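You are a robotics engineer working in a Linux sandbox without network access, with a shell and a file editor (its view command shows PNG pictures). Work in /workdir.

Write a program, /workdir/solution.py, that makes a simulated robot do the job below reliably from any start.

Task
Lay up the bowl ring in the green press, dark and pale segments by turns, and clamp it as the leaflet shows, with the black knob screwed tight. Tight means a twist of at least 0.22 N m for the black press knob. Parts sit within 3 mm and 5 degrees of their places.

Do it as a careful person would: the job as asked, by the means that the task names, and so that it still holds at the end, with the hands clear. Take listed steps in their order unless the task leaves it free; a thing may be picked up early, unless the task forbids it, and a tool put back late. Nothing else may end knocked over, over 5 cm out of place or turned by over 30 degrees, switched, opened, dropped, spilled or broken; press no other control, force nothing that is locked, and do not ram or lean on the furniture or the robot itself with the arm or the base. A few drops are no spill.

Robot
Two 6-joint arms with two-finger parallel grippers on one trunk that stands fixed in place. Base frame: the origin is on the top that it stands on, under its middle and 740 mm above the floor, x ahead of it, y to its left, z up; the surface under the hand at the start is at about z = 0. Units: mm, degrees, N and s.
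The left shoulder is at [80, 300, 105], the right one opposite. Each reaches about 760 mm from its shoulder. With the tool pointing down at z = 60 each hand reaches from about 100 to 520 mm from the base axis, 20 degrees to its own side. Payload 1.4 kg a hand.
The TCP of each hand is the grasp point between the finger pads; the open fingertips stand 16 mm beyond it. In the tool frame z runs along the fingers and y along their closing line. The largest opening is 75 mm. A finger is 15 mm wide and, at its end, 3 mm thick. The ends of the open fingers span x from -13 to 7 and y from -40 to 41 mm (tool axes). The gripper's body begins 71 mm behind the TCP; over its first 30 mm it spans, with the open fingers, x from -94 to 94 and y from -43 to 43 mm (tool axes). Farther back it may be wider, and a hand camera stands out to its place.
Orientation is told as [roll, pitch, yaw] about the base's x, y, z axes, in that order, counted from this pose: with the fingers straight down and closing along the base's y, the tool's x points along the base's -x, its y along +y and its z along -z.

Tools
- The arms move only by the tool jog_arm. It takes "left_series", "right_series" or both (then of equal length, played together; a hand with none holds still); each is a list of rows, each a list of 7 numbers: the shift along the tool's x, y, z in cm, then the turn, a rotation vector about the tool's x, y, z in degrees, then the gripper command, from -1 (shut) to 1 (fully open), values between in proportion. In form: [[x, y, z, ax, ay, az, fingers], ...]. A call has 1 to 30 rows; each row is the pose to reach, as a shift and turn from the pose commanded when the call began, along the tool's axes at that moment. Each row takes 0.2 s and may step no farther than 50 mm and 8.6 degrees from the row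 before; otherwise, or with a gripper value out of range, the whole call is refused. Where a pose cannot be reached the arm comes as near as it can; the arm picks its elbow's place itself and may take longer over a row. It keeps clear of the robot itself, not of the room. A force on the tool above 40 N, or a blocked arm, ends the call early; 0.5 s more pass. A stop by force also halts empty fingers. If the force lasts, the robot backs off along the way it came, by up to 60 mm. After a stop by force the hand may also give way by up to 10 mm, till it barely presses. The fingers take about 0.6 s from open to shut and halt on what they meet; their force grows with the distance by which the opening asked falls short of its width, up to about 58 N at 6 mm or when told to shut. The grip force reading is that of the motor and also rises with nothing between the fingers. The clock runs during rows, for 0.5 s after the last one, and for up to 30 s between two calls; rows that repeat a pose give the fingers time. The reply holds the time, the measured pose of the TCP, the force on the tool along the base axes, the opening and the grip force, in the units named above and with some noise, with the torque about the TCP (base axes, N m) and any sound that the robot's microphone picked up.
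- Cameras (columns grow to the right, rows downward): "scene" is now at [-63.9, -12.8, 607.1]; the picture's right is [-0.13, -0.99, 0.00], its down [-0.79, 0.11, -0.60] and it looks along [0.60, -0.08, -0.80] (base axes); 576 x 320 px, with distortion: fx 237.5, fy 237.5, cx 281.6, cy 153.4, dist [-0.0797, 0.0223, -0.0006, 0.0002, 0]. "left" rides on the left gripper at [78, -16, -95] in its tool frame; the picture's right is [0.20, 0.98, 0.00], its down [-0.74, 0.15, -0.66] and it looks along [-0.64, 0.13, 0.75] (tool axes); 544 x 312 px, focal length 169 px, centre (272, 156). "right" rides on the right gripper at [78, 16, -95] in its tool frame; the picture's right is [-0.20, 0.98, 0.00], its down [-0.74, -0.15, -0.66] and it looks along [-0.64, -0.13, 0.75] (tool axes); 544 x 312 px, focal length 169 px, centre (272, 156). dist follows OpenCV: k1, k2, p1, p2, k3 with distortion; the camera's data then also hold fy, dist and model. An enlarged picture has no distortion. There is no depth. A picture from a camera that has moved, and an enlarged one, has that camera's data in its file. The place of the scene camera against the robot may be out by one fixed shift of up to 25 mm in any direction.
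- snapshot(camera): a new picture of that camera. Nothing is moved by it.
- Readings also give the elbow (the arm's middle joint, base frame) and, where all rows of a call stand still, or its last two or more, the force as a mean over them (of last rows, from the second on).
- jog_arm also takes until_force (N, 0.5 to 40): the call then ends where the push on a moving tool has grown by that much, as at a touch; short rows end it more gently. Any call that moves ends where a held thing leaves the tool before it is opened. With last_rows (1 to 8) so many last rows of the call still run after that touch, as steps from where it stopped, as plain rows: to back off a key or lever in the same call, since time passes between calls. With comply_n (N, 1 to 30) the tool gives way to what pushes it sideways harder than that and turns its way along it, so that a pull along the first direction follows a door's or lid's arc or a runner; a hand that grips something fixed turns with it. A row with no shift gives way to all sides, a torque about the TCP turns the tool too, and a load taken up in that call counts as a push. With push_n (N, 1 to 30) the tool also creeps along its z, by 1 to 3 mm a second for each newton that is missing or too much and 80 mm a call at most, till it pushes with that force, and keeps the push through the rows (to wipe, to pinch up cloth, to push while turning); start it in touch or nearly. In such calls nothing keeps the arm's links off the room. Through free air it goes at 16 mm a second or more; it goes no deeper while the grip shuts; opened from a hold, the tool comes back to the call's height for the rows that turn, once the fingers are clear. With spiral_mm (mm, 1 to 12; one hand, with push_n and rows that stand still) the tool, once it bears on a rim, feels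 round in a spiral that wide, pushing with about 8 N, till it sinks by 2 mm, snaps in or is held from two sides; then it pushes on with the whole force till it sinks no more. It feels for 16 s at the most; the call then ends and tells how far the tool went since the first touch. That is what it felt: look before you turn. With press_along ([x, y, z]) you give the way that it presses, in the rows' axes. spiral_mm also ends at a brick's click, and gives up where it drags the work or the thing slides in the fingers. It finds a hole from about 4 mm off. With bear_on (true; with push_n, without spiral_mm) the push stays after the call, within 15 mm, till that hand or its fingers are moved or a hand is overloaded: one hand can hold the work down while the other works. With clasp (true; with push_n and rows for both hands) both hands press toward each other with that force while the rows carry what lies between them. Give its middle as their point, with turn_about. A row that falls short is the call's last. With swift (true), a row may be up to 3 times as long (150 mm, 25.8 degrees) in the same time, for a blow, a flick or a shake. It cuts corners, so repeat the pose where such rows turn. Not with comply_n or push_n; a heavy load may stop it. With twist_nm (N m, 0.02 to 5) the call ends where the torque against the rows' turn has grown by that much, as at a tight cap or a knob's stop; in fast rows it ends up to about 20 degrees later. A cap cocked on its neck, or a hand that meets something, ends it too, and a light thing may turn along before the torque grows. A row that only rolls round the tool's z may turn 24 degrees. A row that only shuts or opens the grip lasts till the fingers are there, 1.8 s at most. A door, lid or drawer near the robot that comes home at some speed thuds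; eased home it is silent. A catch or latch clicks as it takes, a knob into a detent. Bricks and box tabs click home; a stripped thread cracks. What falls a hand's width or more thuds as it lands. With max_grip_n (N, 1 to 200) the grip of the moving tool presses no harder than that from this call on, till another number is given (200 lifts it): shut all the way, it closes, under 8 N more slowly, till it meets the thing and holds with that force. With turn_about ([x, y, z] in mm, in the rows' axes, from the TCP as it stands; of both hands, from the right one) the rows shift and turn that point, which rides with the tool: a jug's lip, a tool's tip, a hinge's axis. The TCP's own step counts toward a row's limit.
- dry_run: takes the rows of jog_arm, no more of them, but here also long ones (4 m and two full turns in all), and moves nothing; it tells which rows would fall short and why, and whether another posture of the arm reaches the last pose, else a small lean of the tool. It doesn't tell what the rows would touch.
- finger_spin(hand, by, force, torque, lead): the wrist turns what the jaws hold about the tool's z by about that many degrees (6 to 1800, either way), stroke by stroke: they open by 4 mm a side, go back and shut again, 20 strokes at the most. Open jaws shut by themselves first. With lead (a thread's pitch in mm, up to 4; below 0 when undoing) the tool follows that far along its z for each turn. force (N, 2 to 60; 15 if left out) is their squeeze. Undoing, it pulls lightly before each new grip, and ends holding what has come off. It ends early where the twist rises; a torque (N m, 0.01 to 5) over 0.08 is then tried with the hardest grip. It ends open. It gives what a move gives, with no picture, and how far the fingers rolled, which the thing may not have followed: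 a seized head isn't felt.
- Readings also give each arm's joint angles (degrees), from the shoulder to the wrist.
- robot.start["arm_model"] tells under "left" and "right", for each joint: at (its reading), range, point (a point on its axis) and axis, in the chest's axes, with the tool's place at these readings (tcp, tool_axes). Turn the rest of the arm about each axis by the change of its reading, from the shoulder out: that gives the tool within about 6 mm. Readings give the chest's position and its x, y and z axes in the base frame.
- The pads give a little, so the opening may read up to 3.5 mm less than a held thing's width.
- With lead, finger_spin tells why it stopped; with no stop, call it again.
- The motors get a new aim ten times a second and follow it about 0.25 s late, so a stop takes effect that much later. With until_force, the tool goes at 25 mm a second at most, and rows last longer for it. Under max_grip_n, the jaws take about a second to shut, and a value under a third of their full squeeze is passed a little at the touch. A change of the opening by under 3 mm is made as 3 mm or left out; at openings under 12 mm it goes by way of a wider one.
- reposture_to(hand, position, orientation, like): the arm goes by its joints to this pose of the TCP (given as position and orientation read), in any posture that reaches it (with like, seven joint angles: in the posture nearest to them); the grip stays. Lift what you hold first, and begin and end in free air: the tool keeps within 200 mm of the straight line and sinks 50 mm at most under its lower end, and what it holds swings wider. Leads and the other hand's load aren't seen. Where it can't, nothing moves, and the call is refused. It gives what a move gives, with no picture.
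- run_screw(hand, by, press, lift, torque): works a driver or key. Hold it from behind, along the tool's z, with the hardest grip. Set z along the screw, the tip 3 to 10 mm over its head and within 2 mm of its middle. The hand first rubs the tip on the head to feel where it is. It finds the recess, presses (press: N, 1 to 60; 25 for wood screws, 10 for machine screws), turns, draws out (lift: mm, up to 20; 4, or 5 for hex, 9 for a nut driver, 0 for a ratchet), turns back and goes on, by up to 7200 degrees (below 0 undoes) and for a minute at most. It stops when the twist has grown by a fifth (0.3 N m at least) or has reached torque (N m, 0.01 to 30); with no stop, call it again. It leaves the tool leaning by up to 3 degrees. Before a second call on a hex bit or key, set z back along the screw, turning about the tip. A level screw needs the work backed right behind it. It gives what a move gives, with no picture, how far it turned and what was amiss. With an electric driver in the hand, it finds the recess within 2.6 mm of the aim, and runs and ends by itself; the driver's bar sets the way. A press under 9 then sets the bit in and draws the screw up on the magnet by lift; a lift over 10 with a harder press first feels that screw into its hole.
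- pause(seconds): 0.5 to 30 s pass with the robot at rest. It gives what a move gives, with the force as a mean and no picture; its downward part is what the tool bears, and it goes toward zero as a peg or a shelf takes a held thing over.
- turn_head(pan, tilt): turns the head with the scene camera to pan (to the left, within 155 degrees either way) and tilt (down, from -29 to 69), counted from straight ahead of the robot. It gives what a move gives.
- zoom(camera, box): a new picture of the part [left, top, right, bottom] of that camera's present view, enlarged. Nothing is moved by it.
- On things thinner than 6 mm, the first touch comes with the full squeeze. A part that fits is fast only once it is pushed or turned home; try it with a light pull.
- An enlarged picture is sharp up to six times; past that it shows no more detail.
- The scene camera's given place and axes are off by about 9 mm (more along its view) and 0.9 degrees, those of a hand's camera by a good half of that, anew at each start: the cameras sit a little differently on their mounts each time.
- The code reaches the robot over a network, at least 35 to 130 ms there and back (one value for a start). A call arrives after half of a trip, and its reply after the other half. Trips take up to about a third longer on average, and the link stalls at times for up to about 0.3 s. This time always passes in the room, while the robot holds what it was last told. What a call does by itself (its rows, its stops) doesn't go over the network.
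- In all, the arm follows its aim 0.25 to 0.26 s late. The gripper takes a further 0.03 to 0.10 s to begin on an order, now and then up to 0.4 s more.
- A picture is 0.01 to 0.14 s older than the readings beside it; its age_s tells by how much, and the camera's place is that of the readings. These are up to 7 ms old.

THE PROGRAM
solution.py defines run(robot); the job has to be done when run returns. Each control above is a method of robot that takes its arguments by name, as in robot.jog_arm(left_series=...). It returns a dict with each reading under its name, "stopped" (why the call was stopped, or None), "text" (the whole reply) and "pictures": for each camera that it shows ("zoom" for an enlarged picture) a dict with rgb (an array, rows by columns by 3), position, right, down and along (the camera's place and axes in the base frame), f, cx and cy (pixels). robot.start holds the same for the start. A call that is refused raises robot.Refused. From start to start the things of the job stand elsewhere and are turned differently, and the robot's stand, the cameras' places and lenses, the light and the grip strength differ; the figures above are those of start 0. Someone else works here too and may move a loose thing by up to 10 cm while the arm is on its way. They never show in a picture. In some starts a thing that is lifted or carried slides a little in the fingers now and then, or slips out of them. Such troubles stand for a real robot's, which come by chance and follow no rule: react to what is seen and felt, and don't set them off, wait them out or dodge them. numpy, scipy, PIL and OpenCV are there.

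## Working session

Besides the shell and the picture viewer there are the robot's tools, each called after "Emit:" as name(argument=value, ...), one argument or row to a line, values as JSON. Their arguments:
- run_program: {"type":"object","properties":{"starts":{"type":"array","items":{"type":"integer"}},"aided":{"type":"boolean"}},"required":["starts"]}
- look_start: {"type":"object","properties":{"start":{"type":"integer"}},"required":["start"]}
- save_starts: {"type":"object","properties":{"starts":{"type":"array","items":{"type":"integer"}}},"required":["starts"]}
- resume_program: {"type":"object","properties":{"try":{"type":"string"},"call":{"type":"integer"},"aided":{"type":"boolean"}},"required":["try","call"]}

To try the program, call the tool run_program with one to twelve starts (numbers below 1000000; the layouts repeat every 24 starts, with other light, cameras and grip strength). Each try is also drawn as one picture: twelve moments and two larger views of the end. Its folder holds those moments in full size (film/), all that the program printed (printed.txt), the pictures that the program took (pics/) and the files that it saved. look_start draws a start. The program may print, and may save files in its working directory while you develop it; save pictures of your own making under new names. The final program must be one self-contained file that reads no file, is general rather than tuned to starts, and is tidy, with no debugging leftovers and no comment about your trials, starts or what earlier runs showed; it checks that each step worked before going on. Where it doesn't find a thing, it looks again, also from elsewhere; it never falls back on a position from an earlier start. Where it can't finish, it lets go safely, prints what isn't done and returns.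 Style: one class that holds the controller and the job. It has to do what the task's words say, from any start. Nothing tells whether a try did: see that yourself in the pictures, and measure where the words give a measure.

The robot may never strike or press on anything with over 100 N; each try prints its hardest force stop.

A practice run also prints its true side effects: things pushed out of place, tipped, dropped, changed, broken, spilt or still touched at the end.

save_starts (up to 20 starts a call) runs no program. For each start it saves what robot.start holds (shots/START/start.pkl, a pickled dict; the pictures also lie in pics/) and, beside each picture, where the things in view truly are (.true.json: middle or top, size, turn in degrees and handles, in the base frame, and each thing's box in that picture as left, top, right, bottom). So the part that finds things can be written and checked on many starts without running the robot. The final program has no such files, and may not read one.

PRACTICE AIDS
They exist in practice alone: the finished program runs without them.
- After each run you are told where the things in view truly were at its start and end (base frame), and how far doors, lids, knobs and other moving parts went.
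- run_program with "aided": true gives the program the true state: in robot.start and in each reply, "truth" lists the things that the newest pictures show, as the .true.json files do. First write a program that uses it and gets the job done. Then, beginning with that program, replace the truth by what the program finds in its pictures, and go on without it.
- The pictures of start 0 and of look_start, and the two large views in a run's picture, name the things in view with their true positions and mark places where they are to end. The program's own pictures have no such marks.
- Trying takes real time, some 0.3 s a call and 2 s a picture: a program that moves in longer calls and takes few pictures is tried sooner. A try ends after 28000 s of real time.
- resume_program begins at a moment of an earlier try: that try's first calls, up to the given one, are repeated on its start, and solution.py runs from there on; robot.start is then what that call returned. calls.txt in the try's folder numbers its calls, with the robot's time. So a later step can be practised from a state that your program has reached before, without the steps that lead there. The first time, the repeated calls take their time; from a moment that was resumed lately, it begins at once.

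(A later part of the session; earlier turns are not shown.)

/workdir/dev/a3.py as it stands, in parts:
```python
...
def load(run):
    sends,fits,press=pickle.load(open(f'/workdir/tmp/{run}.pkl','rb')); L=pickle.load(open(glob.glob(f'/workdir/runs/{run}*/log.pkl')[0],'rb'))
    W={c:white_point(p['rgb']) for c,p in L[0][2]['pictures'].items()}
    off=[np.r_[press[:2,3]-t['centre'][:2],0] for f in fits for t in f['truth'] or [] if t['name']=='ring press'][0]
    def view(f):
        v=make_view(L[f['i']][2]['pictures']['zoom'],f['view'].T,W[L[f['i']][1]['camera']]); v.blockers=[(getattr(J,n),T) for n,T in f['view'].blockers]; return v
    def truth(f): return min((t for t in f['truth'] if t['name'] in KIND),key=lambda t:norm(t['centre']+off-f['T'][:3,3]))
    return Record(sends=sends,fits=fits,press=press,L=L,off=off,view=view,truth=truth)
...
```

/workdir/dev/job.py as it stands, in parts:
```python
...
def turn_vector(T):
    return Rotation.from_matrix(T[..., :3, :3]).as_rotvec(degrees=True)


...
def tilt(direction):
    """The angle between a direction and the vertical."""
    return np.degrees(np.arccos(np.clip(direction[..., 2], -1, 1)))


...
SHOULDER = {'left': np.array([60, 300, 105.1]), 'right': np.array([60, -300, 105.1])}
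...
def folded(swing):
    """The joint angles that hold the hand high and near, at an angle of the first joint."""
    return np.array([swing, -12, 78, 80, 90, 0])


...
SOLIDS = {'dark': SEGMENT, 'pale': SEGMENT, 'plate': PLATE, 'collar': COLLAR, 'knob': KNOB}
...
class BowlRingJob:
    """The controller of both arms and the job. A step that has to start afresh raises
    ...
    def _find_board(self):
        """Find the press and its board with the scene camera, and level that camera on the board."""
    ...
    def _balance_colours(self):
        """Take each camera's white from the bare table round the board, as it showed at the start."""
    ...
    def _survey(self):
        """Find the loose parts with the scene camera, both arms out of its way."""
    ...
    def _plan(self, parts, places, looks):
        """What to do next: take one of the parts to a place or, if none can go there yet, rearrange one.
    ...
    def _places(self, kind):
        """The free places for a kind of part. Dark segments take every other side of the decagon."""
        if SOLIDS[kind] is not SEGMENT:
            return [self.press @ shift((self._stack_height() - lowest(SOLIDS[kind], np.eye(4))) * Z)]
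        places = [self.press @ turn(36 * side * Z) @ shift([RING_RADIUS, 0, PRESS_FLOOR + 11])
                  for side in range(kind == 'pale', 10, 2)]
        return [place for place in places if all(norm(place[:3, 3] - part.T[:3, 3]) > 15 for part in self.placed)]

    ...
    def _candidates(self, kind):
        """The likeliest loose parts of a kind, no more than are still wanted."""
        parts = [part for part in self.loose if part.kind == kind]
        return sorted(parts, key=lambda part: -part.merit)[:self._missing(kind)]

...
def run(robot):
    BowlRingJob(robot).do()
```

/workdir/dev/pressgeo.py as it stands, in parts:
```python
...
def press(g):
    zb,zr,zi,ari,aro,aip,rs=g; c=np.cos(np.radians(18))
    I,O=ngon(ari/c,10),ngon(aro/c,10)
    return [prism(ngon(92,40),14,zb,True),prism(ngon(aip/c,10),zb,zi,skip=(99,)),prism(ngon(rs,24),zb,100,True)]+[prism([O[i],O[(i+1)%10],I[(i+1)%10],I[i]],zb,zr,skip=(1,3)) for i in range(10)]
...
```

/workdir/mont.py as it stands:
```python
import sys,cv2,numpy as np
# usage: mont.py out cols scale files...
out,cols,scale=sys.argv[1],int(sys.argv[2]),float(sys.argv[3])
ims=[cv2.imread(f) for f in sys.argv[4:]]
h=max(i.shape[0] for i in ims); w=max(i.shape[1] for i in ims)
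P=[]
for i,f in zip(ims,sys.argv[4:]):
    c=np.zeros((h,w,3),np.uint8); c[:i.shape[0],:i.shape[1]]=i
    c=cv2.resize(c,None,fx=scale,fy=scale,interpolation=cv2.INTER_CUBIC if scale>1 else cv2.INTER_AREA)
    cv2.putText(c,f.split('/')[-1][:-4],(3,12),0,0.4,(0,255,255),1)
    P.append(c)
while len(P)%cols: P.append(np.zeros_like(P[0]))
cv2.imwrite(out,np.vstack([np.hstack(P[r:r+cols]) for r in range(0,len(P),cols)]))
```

```bash
cd /workdir && sed -n 318,534p src/50_class.py
```

```text
    @staticmethod
    def _around(middle, radius):
        return middle + np.c_[polygon(radius, 12), np.zeros(12)]

    def _turn_head(self, pan, tilt):
        self.robot.turn_head(pan=float(pan), tilt=float(tilt))
        self.robot.pause(seconds=0.5)
        picture = self.robot.snapshot(camera='scene')['pictures']['scene']
        self.head = Record(T=camera_pose(picture), fix=np.eye(4))

    def _find_board(self):
        """Find the press and its board with the scene camera, and level that camera on the board."""
        for arm in self.arms:
            self._park(arm)
        for pan in (0, -30, 30):
            self._turn_head(pan, 52)
            view = self._scene_view(self._around(np.array([380, 0, 0]), 900))
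            green, points = from_above(view, colour_map(view, 'press'), (380, 0), (700, 1500), 4, PRESS_FLOOR)
            disc = cv2.getStructuringElement(cv2.MORPH_ELLIPSE, (45, 45)).astype(np.float32)
            cover = cv2.filter2D(green, -1, disc / disc.sum())
            if cover.max() > 0.7:
                press = points[cover > cover.max() - 0.03].mean(0)
                toward = press - self.head.T[:3, 3]
                self._turn_head(np.degrees(np.arctan2(toward[1], toward[0])), 52)
                if self._level_on_board(press * [1, 1, 0]):
                    return
        raise RuntimeError('the press and its board were not found')

    def _level_on_board(self, press):
        view = self._scene_view(press + np.array([[x, y, 0] for x in (-230, 280) for y in (-430, 430)]))
        blue, points = from_above(view, colour_map(view, 'board'), press, (700, 1100), 3, BOARD_TOP)
        mask = cv2.morphologyEx((blue > 0.5).astype(np.uint8), cv2.MORPH_OPEN, np.ones((3, 3), np.uint8))
        count, labels = cv2.connectedComponents(cv2.morphologyEx(mask, cv2.MORPH_CLOSE, np.ones((7, 7), np.uint8)))
        if count < 2:
            return False
        largest = labels == np.bincount(labels[labels > 0]).argmax()
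        middle, size, angle = cv2.minAreaRect(points[largest, :2].astype(np.float32))
        guess = shift([*middle, 0]) @ turn(((angle + 90 * (size[0] > size[1]) + 90) % 180 - 90) * Z)
        spread = [20, 20, 20, 1.5, 1.5, 3]
        fit = fit_pose(view, BOARD, guess, spread, [20, 10, 4], colour_map(view, 'board'))
        fit = fit_pose(view, BOARD, guess, spread, [3, 2.5], start=fit.T)
        if fit.support < 0.5:
            return False
        self.board = shift(fit.T[:3, 3] * [1, 1, 0]) @ turn(turn_vector(fit.T)[2] * Z)
        self.head.fix = self.board @ inv(fit.T)
        press = moved(self.head.fix, press[None])[0] * [1, 1, 0]
        view = self._scene_view(self._around(press + 40 * Z, 150))
        fits = [self._fit_press(view, shift(press) @ turn(yaw * Z), [15, 15, 2, 0.3, 0.3, 6], 30)
                for yaw in (0, -12, 12)]
        fit = max(fits, key=lambda result: result.support)
        self.press = shift(fit.T[:3, 3] * [1, 1, 0]) @ turn(turn_vector(fit.T)[2] * Z)
        return fit.support > 0.4

    def _balance_colours(self):
        """Take each camera's white from the bare table round the board, as it showed at the start."""
        for name, picture in self.lenses.items():
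            view = make_view(picture, camera_pose(picture), 0)
            pixels = np.stack(np.meshgrid(*map(np.arange, view.size)), -1)
            local = moved(inv(self.board), point_at(view, pixels, 0))[..., :2]
            beyond = (abs(local) - BOARD_SIZE / 2).max(-1)
            bare = (beyond > 45) & (beyond < 220) & (local[..., 0] < BOARD_SIZE[0] / 2 + 50) & (view.grey > 80)
            if bare.sum() > 500:
                self.white[name] = white_point(picture['rgb'], bare)

    def _fit_press(self, view, guess, spread, error):
        """Fit the press to a picture in which it may be off by `error` mm: its green outline, then its edges.

        Once the ring is laid and hides much of the press, the edges of what lies in it count too.
        """
        mm = view.f / norm(guess[:3, 3] - view.T[:3, 3])
        laid = self.ring_checked and not self._missing('pale') and not self._missing('dark')
        contents = [(OPAQUE[part.kind], part.T) for part in self.placed]
        if laid:
            press = make_press([moved(inv(self.press) @ T, piece) for solid, T in contents for piece in solid.pieces])
        else:
            press, view = PRESS, Record(**vars(view) | {'blockers': view.blockers + contents})
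        searches = [search * mm for search in (40, 20, 8, 3) if 4 * laid < search < 2 * error]
        start = fit_pose(view, PRESS_BASE, guess, spread, searches, colour_map(view, 'press')).T
        return fit_pose(view, press, guess, spread, [max(3, 3 * mm), max(3, 1.5 * mm), 2.5, 2.5], start=start)

    def _sight_press(self, arm, view, error=4):
        """Correct the arm and the view by where the press shows. Tells whether it showed well enough."""
        fit = self._fit_press(view, self.press, [error] * 3 + [min(3, error / 4)] * 3, error)
        if fit.support < 0.45 or fit.count < 60:
            return False
        correction = self.press @ inv(fit.T)
        lever = np.eye(6)
        lever[:3, 3:] = np.radians(np.cross(np.eye(3), view.T[:3, 3] - fit.T[:3, 3])).T
        view.T = correction @ view.T
        view.blockers = [(solid, correction @ T) for solid, T in view.blockers]
        self._learn(arm, view.T, 4 * lever @ inv(fit.information) @ lever.T)
        return True

    def _viewpoints(self, arm, target, distance, margin):
        """The joint angles from which the hand's camera has a point in plain view, the most upright first."""
        ray = unit(arm.mount[:3, 2] - 0.2 * arm.mount[:3, 1])
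        attitudes = np.array([lean @ spin @ pose(DOWN)
                              for lean in leanings([15, 30, 45], 8) for spin in spins(360, 30)])
        tools = shift(target) @ attitudes @ shift(-arm.mount[:3, 3] - distance * ray)
        joints = self._joints_for(arm, tools)
        steep = tilt(-attitudes[:, :3, :3] @ ray)
        return [joints[i] for i in np.flatnonzero((leeway(joints) > 2) & (steep < 62))
                if self._room(arm, tools[i], 75) > margin]

    def _calibrate(self, arm):
        """Look at the press from several sides, which tells the errors of the arm and its camera."""
        target = self.press[:3, 3] + PRESS_FLOOR * Z
        for _ in range(10):
            if len(arm.sightings) >= (6 if arm is self.main else 4):
                return
            first = not arm.sightings
            for distance in (300, 360, 420) if first else (215, 270, 330, 400):
                choices = np.array(self._viewpoints(arm, target, distance, 35 if first else 25))
                if len(choices) > 8:
                    break
            been = np.array([sighting[0] for sighting in arm.sightings] + [arm.joints])
            novelty = norm((choices[:, None] - been) * [1, 1, 1, 1, 1.5, 0.5], axis=2).min(1)
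            effort = 0.1 * abs(choices - arm.joints).max(1) + first * abs(choices[:, 5])
            arm.grip = 75.0
            self._travel(arm, choices[np.argmax(np.minimum(novelty, 45) - effort)], hold=4)
            error = 50 if first else 20 if len(arm.sightings) < 3 else 10
            self._sight_press(arm, self._hand_view(arm, self._around(target, PRESS_RADIUS + 1.3 * error)), error)
        raise RuntimeError(f'the {arm.side} hand could not make out the press')

    def _in_press(self, point, margin=0):
        return norm(point[:2] - self.press[:2, 3]) < PRESS_RADIUS + margin

    def _ground(self, point):
        """The height of the table, the board or the press under a point."""
        if self._in_press(point):
            return PRESS_FLOOR + STEP_HEIGHT
        return BOARD_TOP * (abs(moved(inv(self.board), point[None])[0, :2]) < BOARD_SIZE / 2).all()

    def _missing(self, kind):
        return (5 if SOLIDS[kind] is SEGMENT else 1) - sum(part.kind == kind for part in self.placed)

    @staticmethod
    def _cover(view, part, width):
        """Leave the pixels of a known part, and some round them, out of the search."""
        outline = silhouette(view, [(OPAQUE[part.kind], part.T)])
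        view.free &= 1 - cv2.dilate(outline, np.ones((width, width), np.uint8))

    @staticmethod
    def _shows(view, part):
        """Whether a part should be well in view, if it is where it is thought to be."""
        outline = silhouette(view, [(SOLIDS[part.kind], part.T)])
        pixel = project(view, part.T[None, :3, 3])[0]
        return (abs(pixel - view.size / 2) < view.size * 0.4).all() and view.free[outline > 0].mean() > 0.7

    def _spots(self, view, kind, middle, size):
        """For each patch of a kind's colour that nothing explains yet, yield the points at which such a
        part may lie: on the ground and, at the press, on what lies in that."""
        blur, least = {'plate': (30, 0.7), 'collar': (5, 0.55)}.get(kind, (7, 0.55))
        _, points = from_above(view, view.grey, middle, np.add(size, 4 * blur), 2, 24)
        local = moved(inv(self.board), points)[..., :2]
        allowed = (abs(points - middle)[..., :2] < np.array(size) / 2).all(-1)
        allowed &= local[..., 0] < BOARD_SIZE[0] / 2 + 35  # behind that, the leaflet has pictures of the parts
        if kind == 'plate':
            allowed &= (abs(local) < BOARD_SIZE / 2 - 20).all(-1)
        for _ in range(8):
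            cover = from_above(view, colour_map(view, kind) * view.free, middle, np.add(size, 4 * blur), 2, 24)[0]
            cover = cv2.GaussianBlur(cover, (0, 0), blur / 2) * allowed
            if cover.max() < least:
                return
            peak = points.reshape(-1, 3)[cover.argmax()]
            spot = points[(cover > 0.93 * cover.max()) & (norm(points - peak, axis=2) < 3 * blur)].mean(0)
            allowed &= norm(points - spot, axis=2) > 3 * blur
            heights = np.array([[self._ground(spot)], [min(self._stack_height(), PRESS_FLOOR + 30)]])
            low, high = point_at(view, project(view, spot[None]), heights + {'plate': 18, 'collar': 6}.get(kind, 12))
            yield [low, high] if self.placed and self._in_press(high, 2 * blur) else [low]

    def _search(self, view, middle, size, kinds, close):
        """Renew the list of loose parts in a patch of the table. `close` is true for a hand's view."""
        def note(kind, fit):
            self.loose = [part for part in self.loose if part.kind != kind or norm(part.T[:3, 3] - fit.T[:3, 3]) > 16]
            self.loose.append(Record(kind=kind, T=fit.T, merit=fit.merit, seen=close))
            self._cover(view, self.loose[-1], 3)

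        press = [(PRESS, self.press)] + [(OPAQUE[part.kind], part.T) for part in self.placed]
        view.blockers += [(BOARD, self.board @ shift(-Z))] + (press if self._in_press(middle) else [])
        colour_map(view, 'plate')[silhouette(view, press) > 0] = 0.5  # against these it has no colour of its own
        due = [part for part in self.loose if part.kind in kinds and self._shows(view, part)
               and (abs(part.T[:2, 3] - middle[:2]) < np.array(size) / 2).all()]
        self.loose = [part for part in self.loose if not any(part is other for other in due)]
        for part in [part for part in self.placed if self._missing(part.kind)] + self.loose:
            self._cover(view, part, 7)
        for part in due:
            if part.seen or part.kind not in ('collar', 'knob'):  # from afar, their attitudes are in doubt
                fit = refit(view, part.kind, part.T)
                if fit.merit > GOOD_MERIT[part.kind] + 0.1:
                    note(part.kind, fit)
        for kind in filter(self._missing, kinds):
            for points in self._spots(view, kind, middle, size):
                fit = max((best_pose(view, kind, point) for point in points), key=lambda fit: fit.merit)
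                if fit.merit > GOOD_MERIT[kind] - 0.15 and fit.overlap > 0.4:
                    note(kind, fit)

    def _survey(self):
        """Find the loose parts with the scene camera, both arms out of its way."""
        for arm in self.arms:
            self._park(arm)
        self.loose = []
        size = np.array([245, 460])
        for x, y in np.ndindex(2, 2):
            middle = self.board[:3, 3] + [(x - 0.5) * size[0] - 30, (y - 0.5) * size[1], 0]
            corners = middle + np.array([[u, v, 20] for u in (-1, 1) for v in (-1, 1)]) * [*(size / 2 + 45), 1]
            self._search(self._scene_view(corners), middle, size + 10, SOLIDS, close=False)

    def _inspect(self, arm, middle, radius, kind):
        """Renew the loose parts round a point from where the hand now is."""
        view = self._hand_view(arm, self._around(middle, radius + 15))
        if arm.load:
            self._cover(view, Record(kind=arm.load.kind, T=self._tool(arm) @ arm.load.held), 25)
        kinds = [other for other in SOLIDS if other != 'plate' or kind == 'plate']
        self._search(view, middle, (2 * radius,) * 2, kinds, close=True)
```

```bash
cd /workdir && P=runs/031_start2413/pics; cat $P/000_scene.json | head -c 600; echo; ls $P | grep png | tr '\n' ' ' | sed 's/_zoom.png//g'; echo; grep -n zoom runs/031_start2413/calls.txt | awk -F: '{print NR": "$2}' | sed -n '42,56p;80,92p' | tr '\n' ';'
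```

```text
{"position": [-80.2, -21.2, 593.4], "right": [-0.2562, -0.9666, 0.0], "down": [-0.8512, 0.2256, -0.4738], "along": [0.458, -0.1214, -0.8806], "f": 215.5, "cx": 281.6, "cy": 153.4, "fy": 215.4, "dist": [-0.0797, 0.0223, -0.0006, 0.0002, 0], "model": "radial", "age_s": 0.098}
000_left.png 000_right.png 000_scene.png 008_scene.png 009 012_scene.png 013 014 015 016 018 019 023 025 028 031 033 036 038 051 052 064 073 074 089 091 100 102 103 117 119 126 128 129 140 142 150 151 161 163 172 174 175 185 194 197 199 201 202 212 220 221 231 238 239 250 258 259 267 274 275 284 285 286 287 289 290 291 292 293 294 295 296 297 298 300 301 302 303 304 305 306 307 308 309 310 311 313 314 315 316 317 318 321 324 328 330 332 334 339 351 353 356 357 365 372 373 385 387 389 391 397 398 419 428 430 445 451 452 469 482 483 493 494 495 496 499 502 508 509 527 528 542 544 546 548 555 556 563 564 567 568 577 578 579 580 583 585 587 589 591 594 596 610 611 612 613 614 615 616 617 620 622 625 627 629 631 633 641 642 646 647 650 651 660 667 668 673 674 677 678 681 682 
42: 168 275.3 s zoom;43: 170 278.7 s zoom;44: 171 279.9 s zoom;45: 180 293.0 s zoom;46: 187 306.3 s zoom;47: 188 306.4 s zoom;48: 197 324.2 s zoom;49: 204 335.8 s zoom;50: 205 336.2 s zoom;51: 215 350.1 s zoom;52: 222 362.2 s zoom;53: 223 362.4 s zoom;54: 231 373.9 s zoom;55: 237 382.7 s zoom;56: 238 383.1 s zoom;80: 270 447.1 s zoom;81: 271 449.3 s zoom;82: 272 453.3 s zoom;83: 273 453.9 s zoom;84: 274 455.9 s zoom;85: 275 458.2 s zoom;86: 276 462.8 s zoom;87: 277 463.3 s zoom;88: 278 465.3 s zoom;89: 281 473.6 s zoom;90: 283 478.1 s zoom;91: 287 490.9 s zoom;92: 289 494.1 s zoom;
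```

```bash
cd /workdir && P=runs/031_start2413/pics; python3 mont.py tmp/m.png 2 1.0 $P/284_zoom.png $P/285_zoom.png $P/286_zoom.png $P/287_zoom.png $P/321_zoom.png $P/324_zoom.png $P/328_zoom.png $P/330_zoom.png
```

```text
(no output)
```

View /workdir/tmp/m.png

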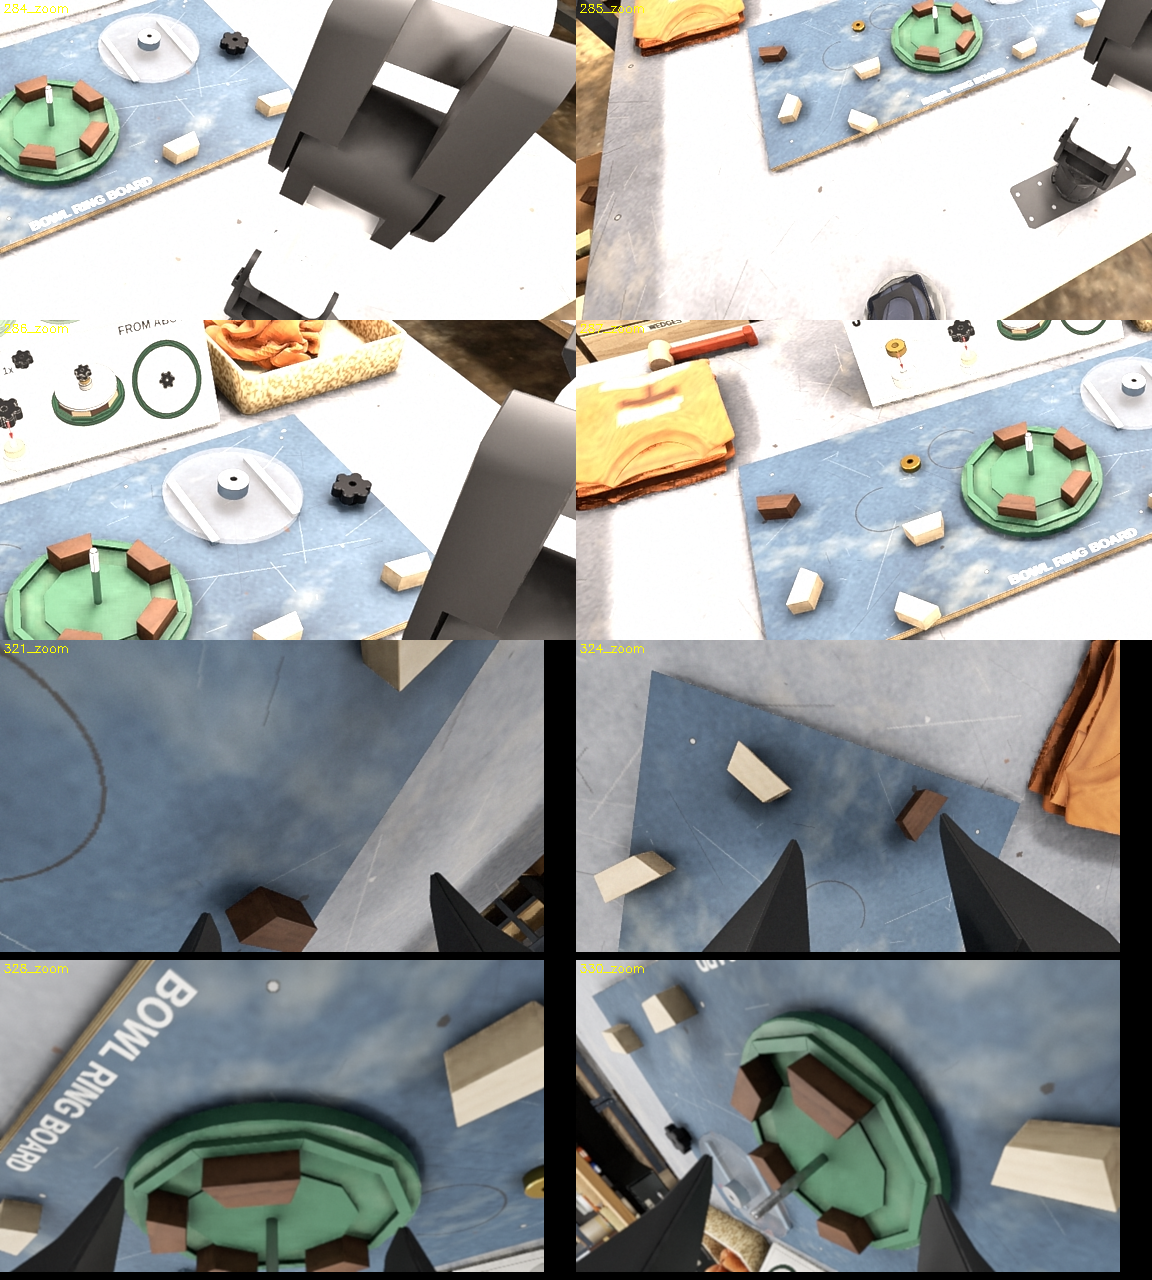

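```bash
cd /workdir && sed -n 1,317p src/50_class.py
```

```text
# ---------------------------------------------------------------------------------------- the job

FRICTION = np.array([0.4, 1.0, 0.95, 0.8, 0.85, 0.65])  # by how much each joint trails its aim, at 300 mm reach
SAG = np.array([0, 0.2, 0.12, 0, 0, 0])
PLATE_SAG = np.array([0, 0.12, 0.12, 1, 1, 1])  # for each mm that a degree of the joint lowers the plate
# A flick of the aim by more than so many times the friction moves a resting joint by a share of the excess.
FLICK_THRESHOLD, FLICK_SHARE = np.array([3, 1.85, 1.8, 1.5, 1.45, 1.8]), np.array([0.6, 0.6, 0.55, 0.35, 0.35, 0.35])
SHOULDER_JOINT = np.eye(6)[1]
AIM_BEYOND = 1.4  # how far past the end of its range a joint may be aimed
TIGHTENING = 0.58  # N m as read: the 0.22 asked for, the wrist's friction and a margin
# Uncertainty of an arm's model: joint zeros, the camera on its mount, the base in the world, sag.
MODEL_SPREAD = np.array([2.5] * 6 + [3] * 3 + [0.5] * 3 + [20] * 2 + [0.5] * 2)


class BowlRingJob:
    """The controller of both arms and the job. A step that has to start afresh raises
    InterruptedError; one that cannot be done raises RuntimeError."""

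    def __init__(self, robot):
        self.robot = robot
        self.lenses = robot.start['pictures']
        self.white = {name: white_point(picture['rgb']) for name, picture in self.lenses.items()}
        self.arms = [self._new_arm(side) for side in SHOULDER]
        self.main = self.board = self.press = self.head = None
        self.loose = []  # parts that lie about: kind, T, seen (by a hand camera)
        self.placed = []  # parts in the press: kind, T
        self.plate_rest = None  # where the plate lay at first, on its two strips
        self.transfers = 0  # how often a part was rearranged since the last one was placed
        self.tried = []  # the grips tried since then, and within how many mm and degrees another is like each
        self.ring_checked = True  # whether the segments in the press were seen to sit well

    def _new_arm(self, side):
        reading = self.robot.start
        tool = self._read_pose(side, reading)
        arm = Record(side=side, mount=inv(tool) @ camera_pose(self.lenses[side]), model=np.zeros(len(MODEL_SPREAD)),
                     sightings=[], fix=np.eye(4), grip=75.0, load=None, in_step=False, parked=False,
                     stiction=np.zeros((2, 6)))
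        self._read(arm, reading)
        arm.aim = arm.joints
        return arm

    # ------------------------------------------------------------------------- where an arm is

    @staticmethod
    def _read_pose(side, reading):
        attitude = Rotation.from_euler('xyz', reading[side + '_orientation'], degrees=True)
        return pose(attitude.as_matrix() @ DOWN, reading[side + '_position'])

    def _read(self, arm, reading):
        """Take the joint angles from a reply, sharpened by the finer reading of the tool's position."""
        joints = mirrored(arm.side, np.delete(reading[arm.side + '_joint angles'], 2))
        J = jacobian(lambda q: forward(arm.side, q), joints)
        miss = difference(self._read_pose(arm.side, reading), forward(arm.side, joints))
        arm.joints = joints + solve(J.T @ J + np.eye(6), J.T @ miss)
        arm.opening, arm.elbow = reading[arm.side + '_opening'], np.array(reading[arm.side + '_elbow'])
        arm.twist = reading[arm.side + '_wrist_torque'][2]

    @staticmethod
    def _joint_errors(joints, model):
        """How far the true joint angles are from the read ones: their zeros, and sag under the arm's weight."""
        upper, fore = np.sin(np.radians(np.cumsum(joints[..., 1:3], -1))).T
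        return model[:6] + np.multiply.outer(model[14] * (upper.T + 0.6 * fore.T), np.eye(6)[1]) \
            + np.multiply.outer(model[15] * fore.T, np.eye(6)[2])

    def _model_tool(self, arm, joints, model):
        return shift([*model[12:14], 0]) @ forward(arm.side, joints + self._joint_errors(joints, model))

    def _model_camera(self, arm, joints, model):
        return self._model_tool(arm, joints, model) @ nudged(arm.mount, model[6:12])

    def _tool(self, arm, joints=None):
        """The tool's pose in the world."""
        return arm.fix @ self._model_tool(arm, arm.joints if joints is None else joints, arm.model)

    def _joints_for(self, arm, T):
        true = inverse(arm.side, inv(arm.fix @ shift([*arm.model[12:14], 0])) @ T)
        return true - self._joint_errors(true - arm.model[:6], arm.model)

    def _learn(self, arm, camera, covariance):
        """Add a sighting of where the hand's camera truly is, and fit the arm's model to all of them."""
        J = jacobian(lambda q: self._model_camera(arm, q, arm.model), arm.joints)
        weight = inv(covariance + 0.15 ** 2 * J @ J.T)  # each joint has some play
        arm.sightings.append((arm.joints, camera, weight))
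        joints, cameras, weights = map(np.array, zip(*arm.sightings))
        for _ in range(3):
            J = jacobian(lambda model: self._model_camera(arm, joints, model), arm.model)
            miss = difference(cameras, self._model_camera(arm, joints, arm.model))[..., None]
            trust = 1 / (1 + miss.mT @ weights @ miss / 20 * (len(joints) > 3))
            weighted = trust * J.mT @ weights
            arm.model = arm.model + solve((weighted @ J).sum(0) + np.diag(MODEL_SPREAD ** -2),
                                          (weighted @ miss).sum(0)[:, 0] - arm.model / MODEL_SPREAD ** 2)
        arm.fix = camera @ inv(self._model_camera(arm, arm.joints, arm.model))

    # ----------------------------------------------------------------------------------- moving

    def _command(self, control, **arguments):
        """Call a control that moves an arm. After a stop, the commanded poses of both arms are in doubt."""
        reply = control(**arguments)
        for arm in self.arms:
            self._read(arm, reply)
        if reply['stopped'] or 'out of reach' in reply['text']:
            for arm in self.arms:
                arm.aim, arm.in_step = arm.joints, False
            raise InterruptedError(f'a move {reply["stopped"] or "fell short"}')

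    def _send(self, arm, aims):
        """Aim the joints at these angles, one row each."""
        arm.parked = False
        for first in range(0, len(aims), 30):
            chunk = in_range(aims[first:first + 30], AIM_BEYOND)
            steps = inv(forward(arm.side, arm.aim)) @ forward(arm.side, chunk)
            rows = np.c_[steps[:, :3, 3] / 10, turn_vector(steps), np.full(len(chunk), arm.grip / 37.5 - 1)]
            self._command(self.robot.jog_arm, **{arm.side + '_series': rows.tolist()})
            arm.aim = chunk[-1]

    @staticmethod
    def _row_lengths(arm, aims):
        """The steps from aim to aim, as shares of the longest that a row may make."""
        poses = forward(arm.side, in_range(aims, AIM_BEYOND))
        steps = difference(poses[1:], poses[:-1])
        return np.maximum(norm(steps[:, :3], axis=1) / 46, norm(steps[:, 3:], axis=1) / 8.25)

    def _steer(self, arm, aims, hold=0):
        """Aim the joints at these angles in turn, with rows put in between where a step is too long."""
        rows = [arm.aim]
        if arm.load and arm.load.kind == 'plate':  # the other parts weigh next to nothing
            aims = aims + PLATE_SAG * jacobian(lambda q: forward(arm.side, q) @ arm.load.held, np.array(aims))[:, 2]
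        for aim in aims:
            between = np.array([rows[-1], aim])
            while self._row_lengths(arm, between).max() > 1:
                between = np.linspace(rows[-1], aim, len(between) + 1)
            rows += list(between[1:])
        self._send(arm, rows[1:] + rows[-1:] * hold)

    @staticmethod
    def _friction(arm, joints):
        """The shoulder's friction grows with the load on it."""
        reach = norm(forward(arm.side, joints)[:2, 3] - SHOULDER[arm.side][:2])
        return FRICTION + SHOULDER_JOINT * (reach / 300 - 1)

    def _follow(self, arm, path, hold=0):
        """Lead the joints through these angles, aiming ahead of each by its friction."""
        aims, reached, way = [], arm.joints, np.zeros(6)
        for joints in path:
            moves = abs(joints - reached) > 0.25
            way, reached = np.where(moves, np.sign(joints - reached), way), np.where(moves, joints, reached)
            aims.append(reached + self._friction(arm, reached) * way - SAG)
        self._steer(arm, aims, hold)

    def _get_in_step(self, arm):
        """Set an arm's commanded pose anew, where it stands, if that is in doubt."""
        for _ in range(3):
            if not arm.in_step:
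                aim = in_range(arm.joints, -1)
                T = forward(arm.side, aim)
                attitude = Rotation.from_matrix(T[:3, :3] @ DOWN).as_euler('xyz', degrees=True)
                with suppress(self.robot.Refused, InterruptedError):
                    self._command(self.robot.reposture_to, hand=arm.side, position=T[:3, 3].tolist(),
                                  orientation=attitude.tolist(), like=np.insert(mirrored(arm.side, aim), 2, 0).tolist())
                    arm.aim, arm.in_step = aim, True

    def _settle(self, arm, goal, point, tolerance, tries=6):
        """Bring a point of the tool to where a pose of the tool has it, within (level, height, yaw).

        Friction leaves the joints a few tenths of a degree off; short flicks of the aim take that up.
        """
        weight = 1 / np.array([tolerance[0], tolerance[0], tolerance[1], 1.5, 1.5, tolerance[2]]) ** 2
        for _ in range(tries):
            before, error = arm.joints, difference(goal @ point, self._tool(arm) @ point)
            if (np.array([norm(error[:2]), abs(error[2]), abs(error[5])]) < tolerance).all() and norm(error[3:5]) < 1.8:
                return True
            J = jacobian(lambda q: self._tool(arm, q) @ point, before)
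            step = solve(J.T * weight @ J + 0.05 * np.eye(6), J.T * weight @ error)
            if abs(step).max() > 1.6:
                self._follow(arm, [before + step], hold=1)
                continue
            if abs(step[[0, 2]]).max() < 0.7:  # the wrist moves more finely than the base and the elbow
                step = solve(J.T * weight @ J + np.diag([1e4, 4, 1e4, 0.3, 0.3, 0.3]), J.T * weight @ error)
            ways = (step > 0).astype(int), np.arange(6)
            threshold = FLICK_THRESHOLD * self._friction(arm, before) + arm.stiction[ways]
            flick = np.where(abs(step) > 0.05, np.sign(step) * threshold + step / FLICK_SHARE - SAG, 0)
            flick /= max(1, 1.05 * self._row_lengths(arm, [before, before + flick])[0])
            self._steer(arm, [before, before + flick, before])
            lack = (step - (arm.joints - before)) * np.sign(step) * (abs(step) > 0.1)
            arm.stiction[ways] += 0.5 * (lack > 0.75 * abs(step)) - 0.3 * (lack < -0.15 - 0.5 * abs(step))
            arm.stiction = arm.stiction.clip(-0.6, 2.5)
        return False

    def _raised(self, arm, T, height, back=0):
        """The joint angles for a pose drawn back along the fingers and lifted. Where the wrist cannot
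        keep the tool's attitude up there, the shoulder makes up the rest."""
        step = height * Z - back * T[:3, 2]
        for share in (1, 0.5, 0.25, 0):
            joints = self._joints_for(arm, shift(share * step) @ T)
            if leeway(joints) > 0:
                break
        joints = in_range(joints)
        reached = self._tool(arm, joints)
        return joints + self._dip(arm, reached, reached[2, 3] - T[2, 3] - step[2])

    @staticmethod
    def _dip(arm, T, depth):
        """The change of the joints that lowers the tool from a pose by the shoulder alone."""
        return np.degrees(depth / (norm(T[:2, 3] - SHOULDER[arm.side][:2]) - 20)) * SHOULDER_JOINT

    def _glide(self, arm, goal, hold=0):
        """Move the tool in a straight line."""
        here = self._tool(arm)
        step = difference(goal, here)
        count = int(max(norm(step[:3]) / 10, norm(step[3:]) / 6)) + 1
        ends = arm.joints, self._raised(arm, shift(-20 * Z) @ goal, 20)
        share = np.arange(1, count + 1)[:, None] / count
        path = self._joints_for(arm, nudged(here, share * step))
        self._follow(arm, np.where(leeway(path)[:, None] > -0.5, path, ends[0] + share * (ends[1] - ends[0])), hold)

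    def _set_grip(self, arm, opening, rows=3):
        arm.grip = float(np.clip(opening, 0, 75))
        self._steer(arm, [arm.joints], hold=rows - 1)

    def _obstacles(self):
        return [(BOARD, self.board), (PRESS, self.press)] + [(SOLIDS[p.kind], p.T) for p in self.loose + self.placed]

    def _room(self, arm, tool, opening, load=None, ignore=None):
        """How far the gripper at a pose, with a (solid, pose in the tool) as its load, is from all else."""
        hand = [(FINGER, tool @ finger) for finger in finger_poses(opening)] + [(BODY[arm.side], tool)]
        hand += [(load[0], tool @ load[1])] if load else []
        points = np.vstack([moved(T, solid.points[::1 + len(solid.points) // 350]) for solid, T in hand])
        things = [thing for thing in self._obstacles() if ignore is None or thing[1] is not ignore.T]
        stud = self.press[:3, 3] + np.outer([STUD_TOP - 4, STUD_TOP - 20], Z)
        return min(points[:, 2].min(), distance_to(things, points), distance_to(hand, stud) - STUD_RADIUS,
                   self._room_behind(points), norm(points[:, :2], axis=1).min() - MAST_RADIUS,
                   norm(points[:, :2] - SHOULDER[arm.side][:2] * [1, -1], axis=1).min() - SHOULDER_RADIUS)

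    def _room_behind(self, points):
        """The leaflet and other people's things stand behind the board; no part of the hand goes there."""
        local = moved(inv(self.board), points)
        return (BOARD_SIZE[0] / 2 + 42 + 0.2 * local[:, 2] - local[:, 0]).min()

    def _travel(self, arm, goal, hold=0):
        """Go to these joint angles through free air, the shoulder lifting the hand over what is in the way."""
        for other in self.arms:
            if other is not arm:
                self._park(other)
        self._get_in_step(arm)
        if arm.parked:
            self._steer(arm, [folded(np.clip(goal[0], -45, 45))])
        arm.stiction[:] = 0
        load = arm.load and (SOLIDS[arm.load.kind], arm.load.held)

        def room(joints):
            return self._room(arm, self._tool(arm, joints), max(arm.opening, arm.grip), load)

        ends = self._tool(arm, np.linspace(arm.joints, goal, 9))
        steps = difference(ends[1:], ends[:-1])
        count = int(np.maximum(norm(steps[:, :3], axis=1) / 40, norm(steps[:, 3:], axis=1) / 7.5).sum()) + 1
        share = np.linspace(0, 1, count + 1)
        wanted = np.minimum(22, min(room(arm.joints), room(goal)) - 1 + 5 * np.minimum(share, 1 - share) * count)
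        inward = np.outer(np.sin(np.pi * share), [0, -1, 1.2, 0, 0, 0])
        for tuck in (0, 8, 16):
            path = arm.joints + np.outer(share, goal - arm.joints) + tuck * inward
            corners = moved(self._tool(arm, path), np.vstack([GRIPPER, [0, 0, TIP]]))
            if count < 3 or self._room_behind(corners[1:-1].reshape(-1, 3)) > min(10, wanted[0]):
                break
        lift = np.zeros(count + 1)
        for i in range(1, count):
            while lift[i] < 30 and room(path[i] - lift[i] * SHOULDER_JOINT) < wanted[i]:
                lift[i] += 2
        lift = (lift - 3 * np.maximum(abs(np.arange(count + 1)[:, None] - np.arange(count + 1)) - 1, 0)).max(1)
        path = list(path - np.outer(lift, SHOULDER_JOINT)) + [goal] * bool(lift[-1])
        self._follow(arm, path[0 if lift[0] else 1:], hold)

    def _park(self, arm):
        """Raise and fold the arm, then swing it out of the way of the other and of the scene camera."""
        if not arm.parked:
            self._get_in_step(arm)
            up = arm.joints + self._dip(arm, self._tool(arm), min(0, self._tool(arm)[2, 3] - 200)).clip(-40, 0)
            arm.grip = arm.grip if arm.load else 75.0
            self._steer(arm, [up, folded(np.clip(up[0], -45, 45)), folded(60 if arm.side == 'left' else -60)])
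            arm.parked = True

    # ---------------------------------------------------------------------------------- looking

    def _zoom(self, camera, T, points):
        """An enlarged picture that holds these points, from a camera at pose T."""
        lens = self.lenses[camera]
        size = np.array(lens['rgb'].shape[1::-1])
        flat = project(Record(T=T, f=1, centre=0), points).clip(-2, 2)
        square = np.minimum((flat ** 2).sum(1, keepdims=True), 1.5)
        k1, k2 = lens.get('dist', (0, 0))[:2]
        pixels = (flat * (1 + k1 * square + k2 * square ** 2) * lens['f'] + [lens['cx'], lens['cy']]).clip(0, size)
        half = size / 2 * np.clip((np.ptp(pixels, axis=0) / size).max(), 1 / 6, 0.98)
        middle = np.clip((pixels.min(0) + pixels.max(0)) / 2, half, size - half)
        box = np.round(np.r_[middle - half, middle + half]).astype(int).tolist()
        return self.robot.zoom(camera=camera, box=box)['pictures']['zoom']

    def _scene_view(self, points):
        picture = self._zoom('scene', self.head.fix @ self.head.T, points)
        view = make_view(picture, self.head.fix @ camera_pose(picture), self.white['scene'])
        for arm in self.arms:
            chain = np.array([SHOULDER[arm.side] * [1, 1, 0], SHOULDER[arm.side], arm.elbow,
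                              *moved(self._tool(arm), np.array([WRIST, -30 * Z]))])
            links = [(ends[:, None] + cylinder(40, -40, 40, 15, 8)).reshape(-1, 3)
                     for ends in np.stack([chain[:-1], chain[1:]], 1)]
            view.free &= 1 - fill(np.zeros_like(view.free), [project(view, link) for link in links])
        return view

    def _hand_view(self, arm, points):
        """A picture of these points from the hand's camera, with its fingers masked."""
        mount = nudged(arm.mount, arm.model[6:12])
        picture = self._zoom(arm.side, self._tool(arm) @ mount, points)
        arm.joints = inverse(arm.side, camera_pose(picture) @ inv(arm.mount))
        view = make_view(picture, self._tool(arm) @ mount, self.white[arm.side])
        view.mount = mount
        view.blockers = [(FINGER, self._tool(arm) @ finger) for finger in finger_poses(arm.opening)]
        width = int(view.f / 45) * 2 + 1
        view.free = 1 - cv2.dilate(silhouette(view, view.blockers), np.ones((width, width), np.uint8))
        return view
```

```bash
cd /workdir && cat dev/main_harness.py; cat dev/rec.py | head -60; cat runs/031_start2413/pics/284_zoom.json
```

```text
import sys; sys.path.insert(0,'/workdir/dev')
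from harness import *
import job,os,json
def run(robot):
    R=Rec(robot); keep_code(); cfg=json.load(open('/workdir/dev/cfg.json')); sys.stdout=open('out.txt','w',buffering=1)
    try:
        if cfg.get('state'):
            j=job.BowlRingJob.__new__(job.BowlRingJob); j.__dict__.update(pickle.load(open(cfg['state'],'rb'))); j.robot=R
            base=int(cfg['state'].split('_')[-1][:-4]); json.dump(cfg,open('cfg.json','w'))
        else: j=job.BowlRingJob(R); base=0
        def mark(label):
            d={k:v for k,v in vars(j).items() if k!='robot' and not callable(v)}; pickle.dump(d,open(f'state_{label}_{base+len(R.log)-1}.pkl','wb'))
        j.mark=mark
        if cfg.get('drop'): inject(j,R,cfg['drop'])
        try:
            if cfg.get('code'): exec(open(cfg['code']).read(),dict(vars(job),j=j,R=R))
            elif cfg.get("state"): j.do()
            else: j.do()
        except RuntimeError as e: print('END',e)
        except BaseException: print(traceback.format_exc()); raise
    finally: R.save(); sys.stdout=sys.__stdout__
"""Recorder around the robot for development."""
import pickle, time
class Rec:
    def __init__(s, robot):
        s._r=robot; s.start=robot.start; s.Refused=robot.Refused; s.log=[('start',{},robot.start,None)]; s.tag=None
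    def __getattr__(s,name):
        def f(**k):
            r=getattr(s._r,name)(**k); s.log.append((name,k,r,s.tag)); return r
        return f
    def save(s,fn='log.pkl'): pickle.dump(s.log,open(fn,'wb'))
{"position": [-71.2, -42.5, 608.8], "right": [-0.4311, -0.9023, 0.0], "down": [-0.7109, 0.3397, -0.6159], "along": [0.5557, -0.2655, -0.7878], "f": 564.0, "cx": 83.6, "cy": 163.4, "age_s": 0.08}
```

```bash
cd /workdir && cat > dev/replay_scene.py <<'E'
"""Replay the scene pictures of an unaided run offline."""
import sys,json,pickle,numpy as np,cv2
sys.path.insert(0,'/workdir/dev')
import job
from job import *
np.set_printoptions(precision=1,suppress=True,linewidth=160)
def pic(run,name):
    d=json.load(open(f'/workdir/runs/{run}/pics/{name}.json')); d['rgb']=cv2.imread(f'/workdir/runs/{run}/pics/{name}.png')[...,::-1].copy(); return d
class Fake:
    Refused=KeyError
    def __init__(s,run,layout):
        s.run=run; s.start=pickle.load(open(f'/workdir/shots/{layout}/start.pkl','rb'))
        s.start['pictures']={c:pic(run,'000_'+c) for c in ('scene','left','right')}; s.queue=[]
    def turn_head(s,**k): pass
    def pause(s,**k): pass
    def snapshot(s,camera): return {'pictures':{camera:pic(s.run,s.queue.pop(0)+'_'+camera)}}
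    def zoom(s,**k): return {'pictures':{'zoom':pic(s.run,s.queue.pop(0)+'_zoom')}}
def setup(run,layout,first=('008','009','012','013','014')):
    R=Fake(run,layout); j=BowlRingJob(R)
    for arm in j.arms:
        arm.parked=True; arm.joints=arm.aim=folded(60 if arm.side=='left' else -60); arm.elbow=SHOULDER[arm.side]+[0,0,260]
    R.queue=list(first); j._find_board(); j._balance_colours()
    j.main=min(j.arms,key=lambda arm: norm(SHOULDER[arm.side][:2]-j.press[:2,3]))
    return R,j
E
cat > tmp/t50.py <<'E'
import sys; sys.path.insert(0,'/workdir/dev')
from replay_scene import *
R,j=setup('031_start2413',13)
print(j.press[:3,3],j.board[:3,3])
pl=j._places('dark')
for p in pl:
    if not (p[0,3]<j.press[0,3] and p[1,3]>j.press[1,3]) : pass
print([p[:2,3].round() for p in pl])
for k in (0,2,3,4): j.placed.append(Record(kind='dark',T=pl[k]))
for q in (['284','285','286','287'],['289','290','291','292'],['315','316','317','318']):
    R.queue=list(q); j._survey()
    for p in j.loose: print(p.kind,p.T[:3,3],round(p.merit,2),round(tilt(p.T[:3,2])))
    c=j._candidates('dark'); pln=j._plan(c,j._places('dark'),0); print('plan',pln and (pln.arm.side,pln.cost,pln.place is not None))
E
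python3 tmp/t50.py
```

```text
[ 407.6 -225.3    0. ] [ 423.6 -268.5    0. ]
[array([ 472., -226.]), array([ 428., -165.]), array([ 356., -187.]), array([ 356., -262.]), array([ 427., -286.])]
plate [ 488.8 -417.9   16. ] 1.66 3
knob [ 429.2 -530.6   19.9] 1.44 2
dark [476.2  77.4   1.4] 1.83 0
plan None
plate [ 487.9 -417.1   17.1] 1.7 2
knob [ 429.3 -530.8   19.8] 1.44 2
dark [476.2  77.4   1.4] 1.83 0
plan None
plate [ 488.1 -417.3   16.8] 1.7 2
knob [ 429.2 -530.6   19.9] 1.44 2
dark [452.4  73.6  27.4] 1.56 32
plan ('right', np.float64(10.307213837611544), False)
```

```bash
cd /workdir && cat > tmp/t51.py <<'E'
import sys,glob,os; sys.path.insert(0,'/workdir/dev')
from replay_scene import *
from multiprocessing import Pool
def one(run):
    s=int(run.split('start')[1])
    names=sorted(os.path.basename(f)[:-4] for f in glob.glob(f'/workdir/runs/{run}/pics/*.png'))[3:]
    try:
        R,j=setup(run,s%24,[n.split('_')[0] for n in names])
    except Exception as e: return run,'FAIL',repr(e)
    d=j.board[:3,3]-j.press[:3,3]
    R2=R.queue; j._survey()
    cnt={k:sum(p.kind==k for p in j.loose) for k in SOLIDS}
    im=R.start['pictures']['scene']['rgb']
    return run,d[:2],round(turn_vector(j.board)[2],1),round(turn_vector(j.press)[2],1),round(tilt(j.head.fix[:3,2]),1),list(cnt.values()),'sat',round((im.min(2)>250).mean(),2)
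runs=sorted(os.path.basename(r) for r in glob.glob('/workdir/runs/03[01]_*'))
with Pool(8) as p:
    for r in p.imap(one,runs): print(*r)
E
nproc; OMP_NUM_THREADS=1 python3 tmp/t51.py
```

```text
2
030_start2400 [30.2  0.8] 0.8 0.7 0.8 [5, 4, 1, 1, 1] sat 0.0
030_start2402 [29.3 -0.1] -0.1 -0.1 1.5 [5, 5, 1, 1, 1] sat 0.0
030_start2404 [29.7  0.3] 0.0 -0.1 0.7 [4, 4, 1, 1, 1] sat 0.0
030_start2406 [29.2 -0.5] -0.3 -0.2 0.7 [5, 5, 1, 1, 1] sat 0.0
030_start2408 [29.3 -0. ] 0.2 0.3 1.0 [5, 5, 1, 1, 1] sat 0.01
030_start2410 [29.4 -0.1] 0.0 0.1 1.4 [5, 5, 1, 1, 1] sat 0.0
030_start2412 [30.2  2.4] 0.5 0.7 1.2 [5, 4, 1, 1, 0] sat 0.0
030_start2414 [29.4 -0.7] -0.7 -0.6 0.5 [5, 5, 1, 1, 1] sat 0.0
030_start2416 [29.5 -0.3] -0.7 -0.6 0.4 [5, 3, 1, 1, 1] sat 0.19
030_start2418 [29.5 -0.6] -0.7 -0.6 0.6 [5, 5, 1, 1, 1] sat 0.02
030_start2420 [29.6  1.2] 1.1 1.0 1.1 [5, 4, 1, 1, 1] sat 0.0
030_start2422 [29.3 -0.1] -0.3 -0.1 0.5 [5, 5, 1, 1, 1] sat 0.0
031_start2401 [29.8  0.5] -0.3 -0.3 0.7 [4, 4, 1, 1, 2] sat 0.0
031_start2403 [29.6  1.8] -0.1 0.1 0.9 [4, 5, 1, 1, 1] sat 0.0
031_start2405 [29.2 -0.3] -0.3 -0.2 0.6 [5, 5, 1, 1, 1] sat 0.0
031_start2407 [29.9  0.7] 0.0 0.0 1.1 [5, 5, 1, 1, 1] sat 0.0
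031_start2409 [30.2  1.6] 0.4 0.7 0.6 [4, 4, 1, 1, 0] sat 0.0
031_start2411 [29.2  1.4] 0.6 0.7 1.1 [5, 4, 2, 1, 1] sat 0.03
031_start2413 [ 16.  -43.2] 1.1 -0.4 2.5 [4, 0, 1, 0, 1] sat 0.26
031_start2415 [29.6  0.1] 0.4 0.5 0.3 [5, 5, 1, 1, 1] sat 0.0
031_start2417 [29.1 -0.6] -0.5 -0.5 1.0 [5, 5, 1, 1, 1] sat 0.0
031_start2419 [28.7  3. ] -0.4 -0.1 1.1 [5, 5, 1, 1, 3] sat 0.0
031_start2421 [28.1  2.8] -0.2 -0.1 0.4 [5, 4, 1, 1, 1] sat 0.0
031_start2423 [29.4 -0.9] -1.3 -1.2 1.1 [5, 5, 1, 1, 1] sat 0.0
```

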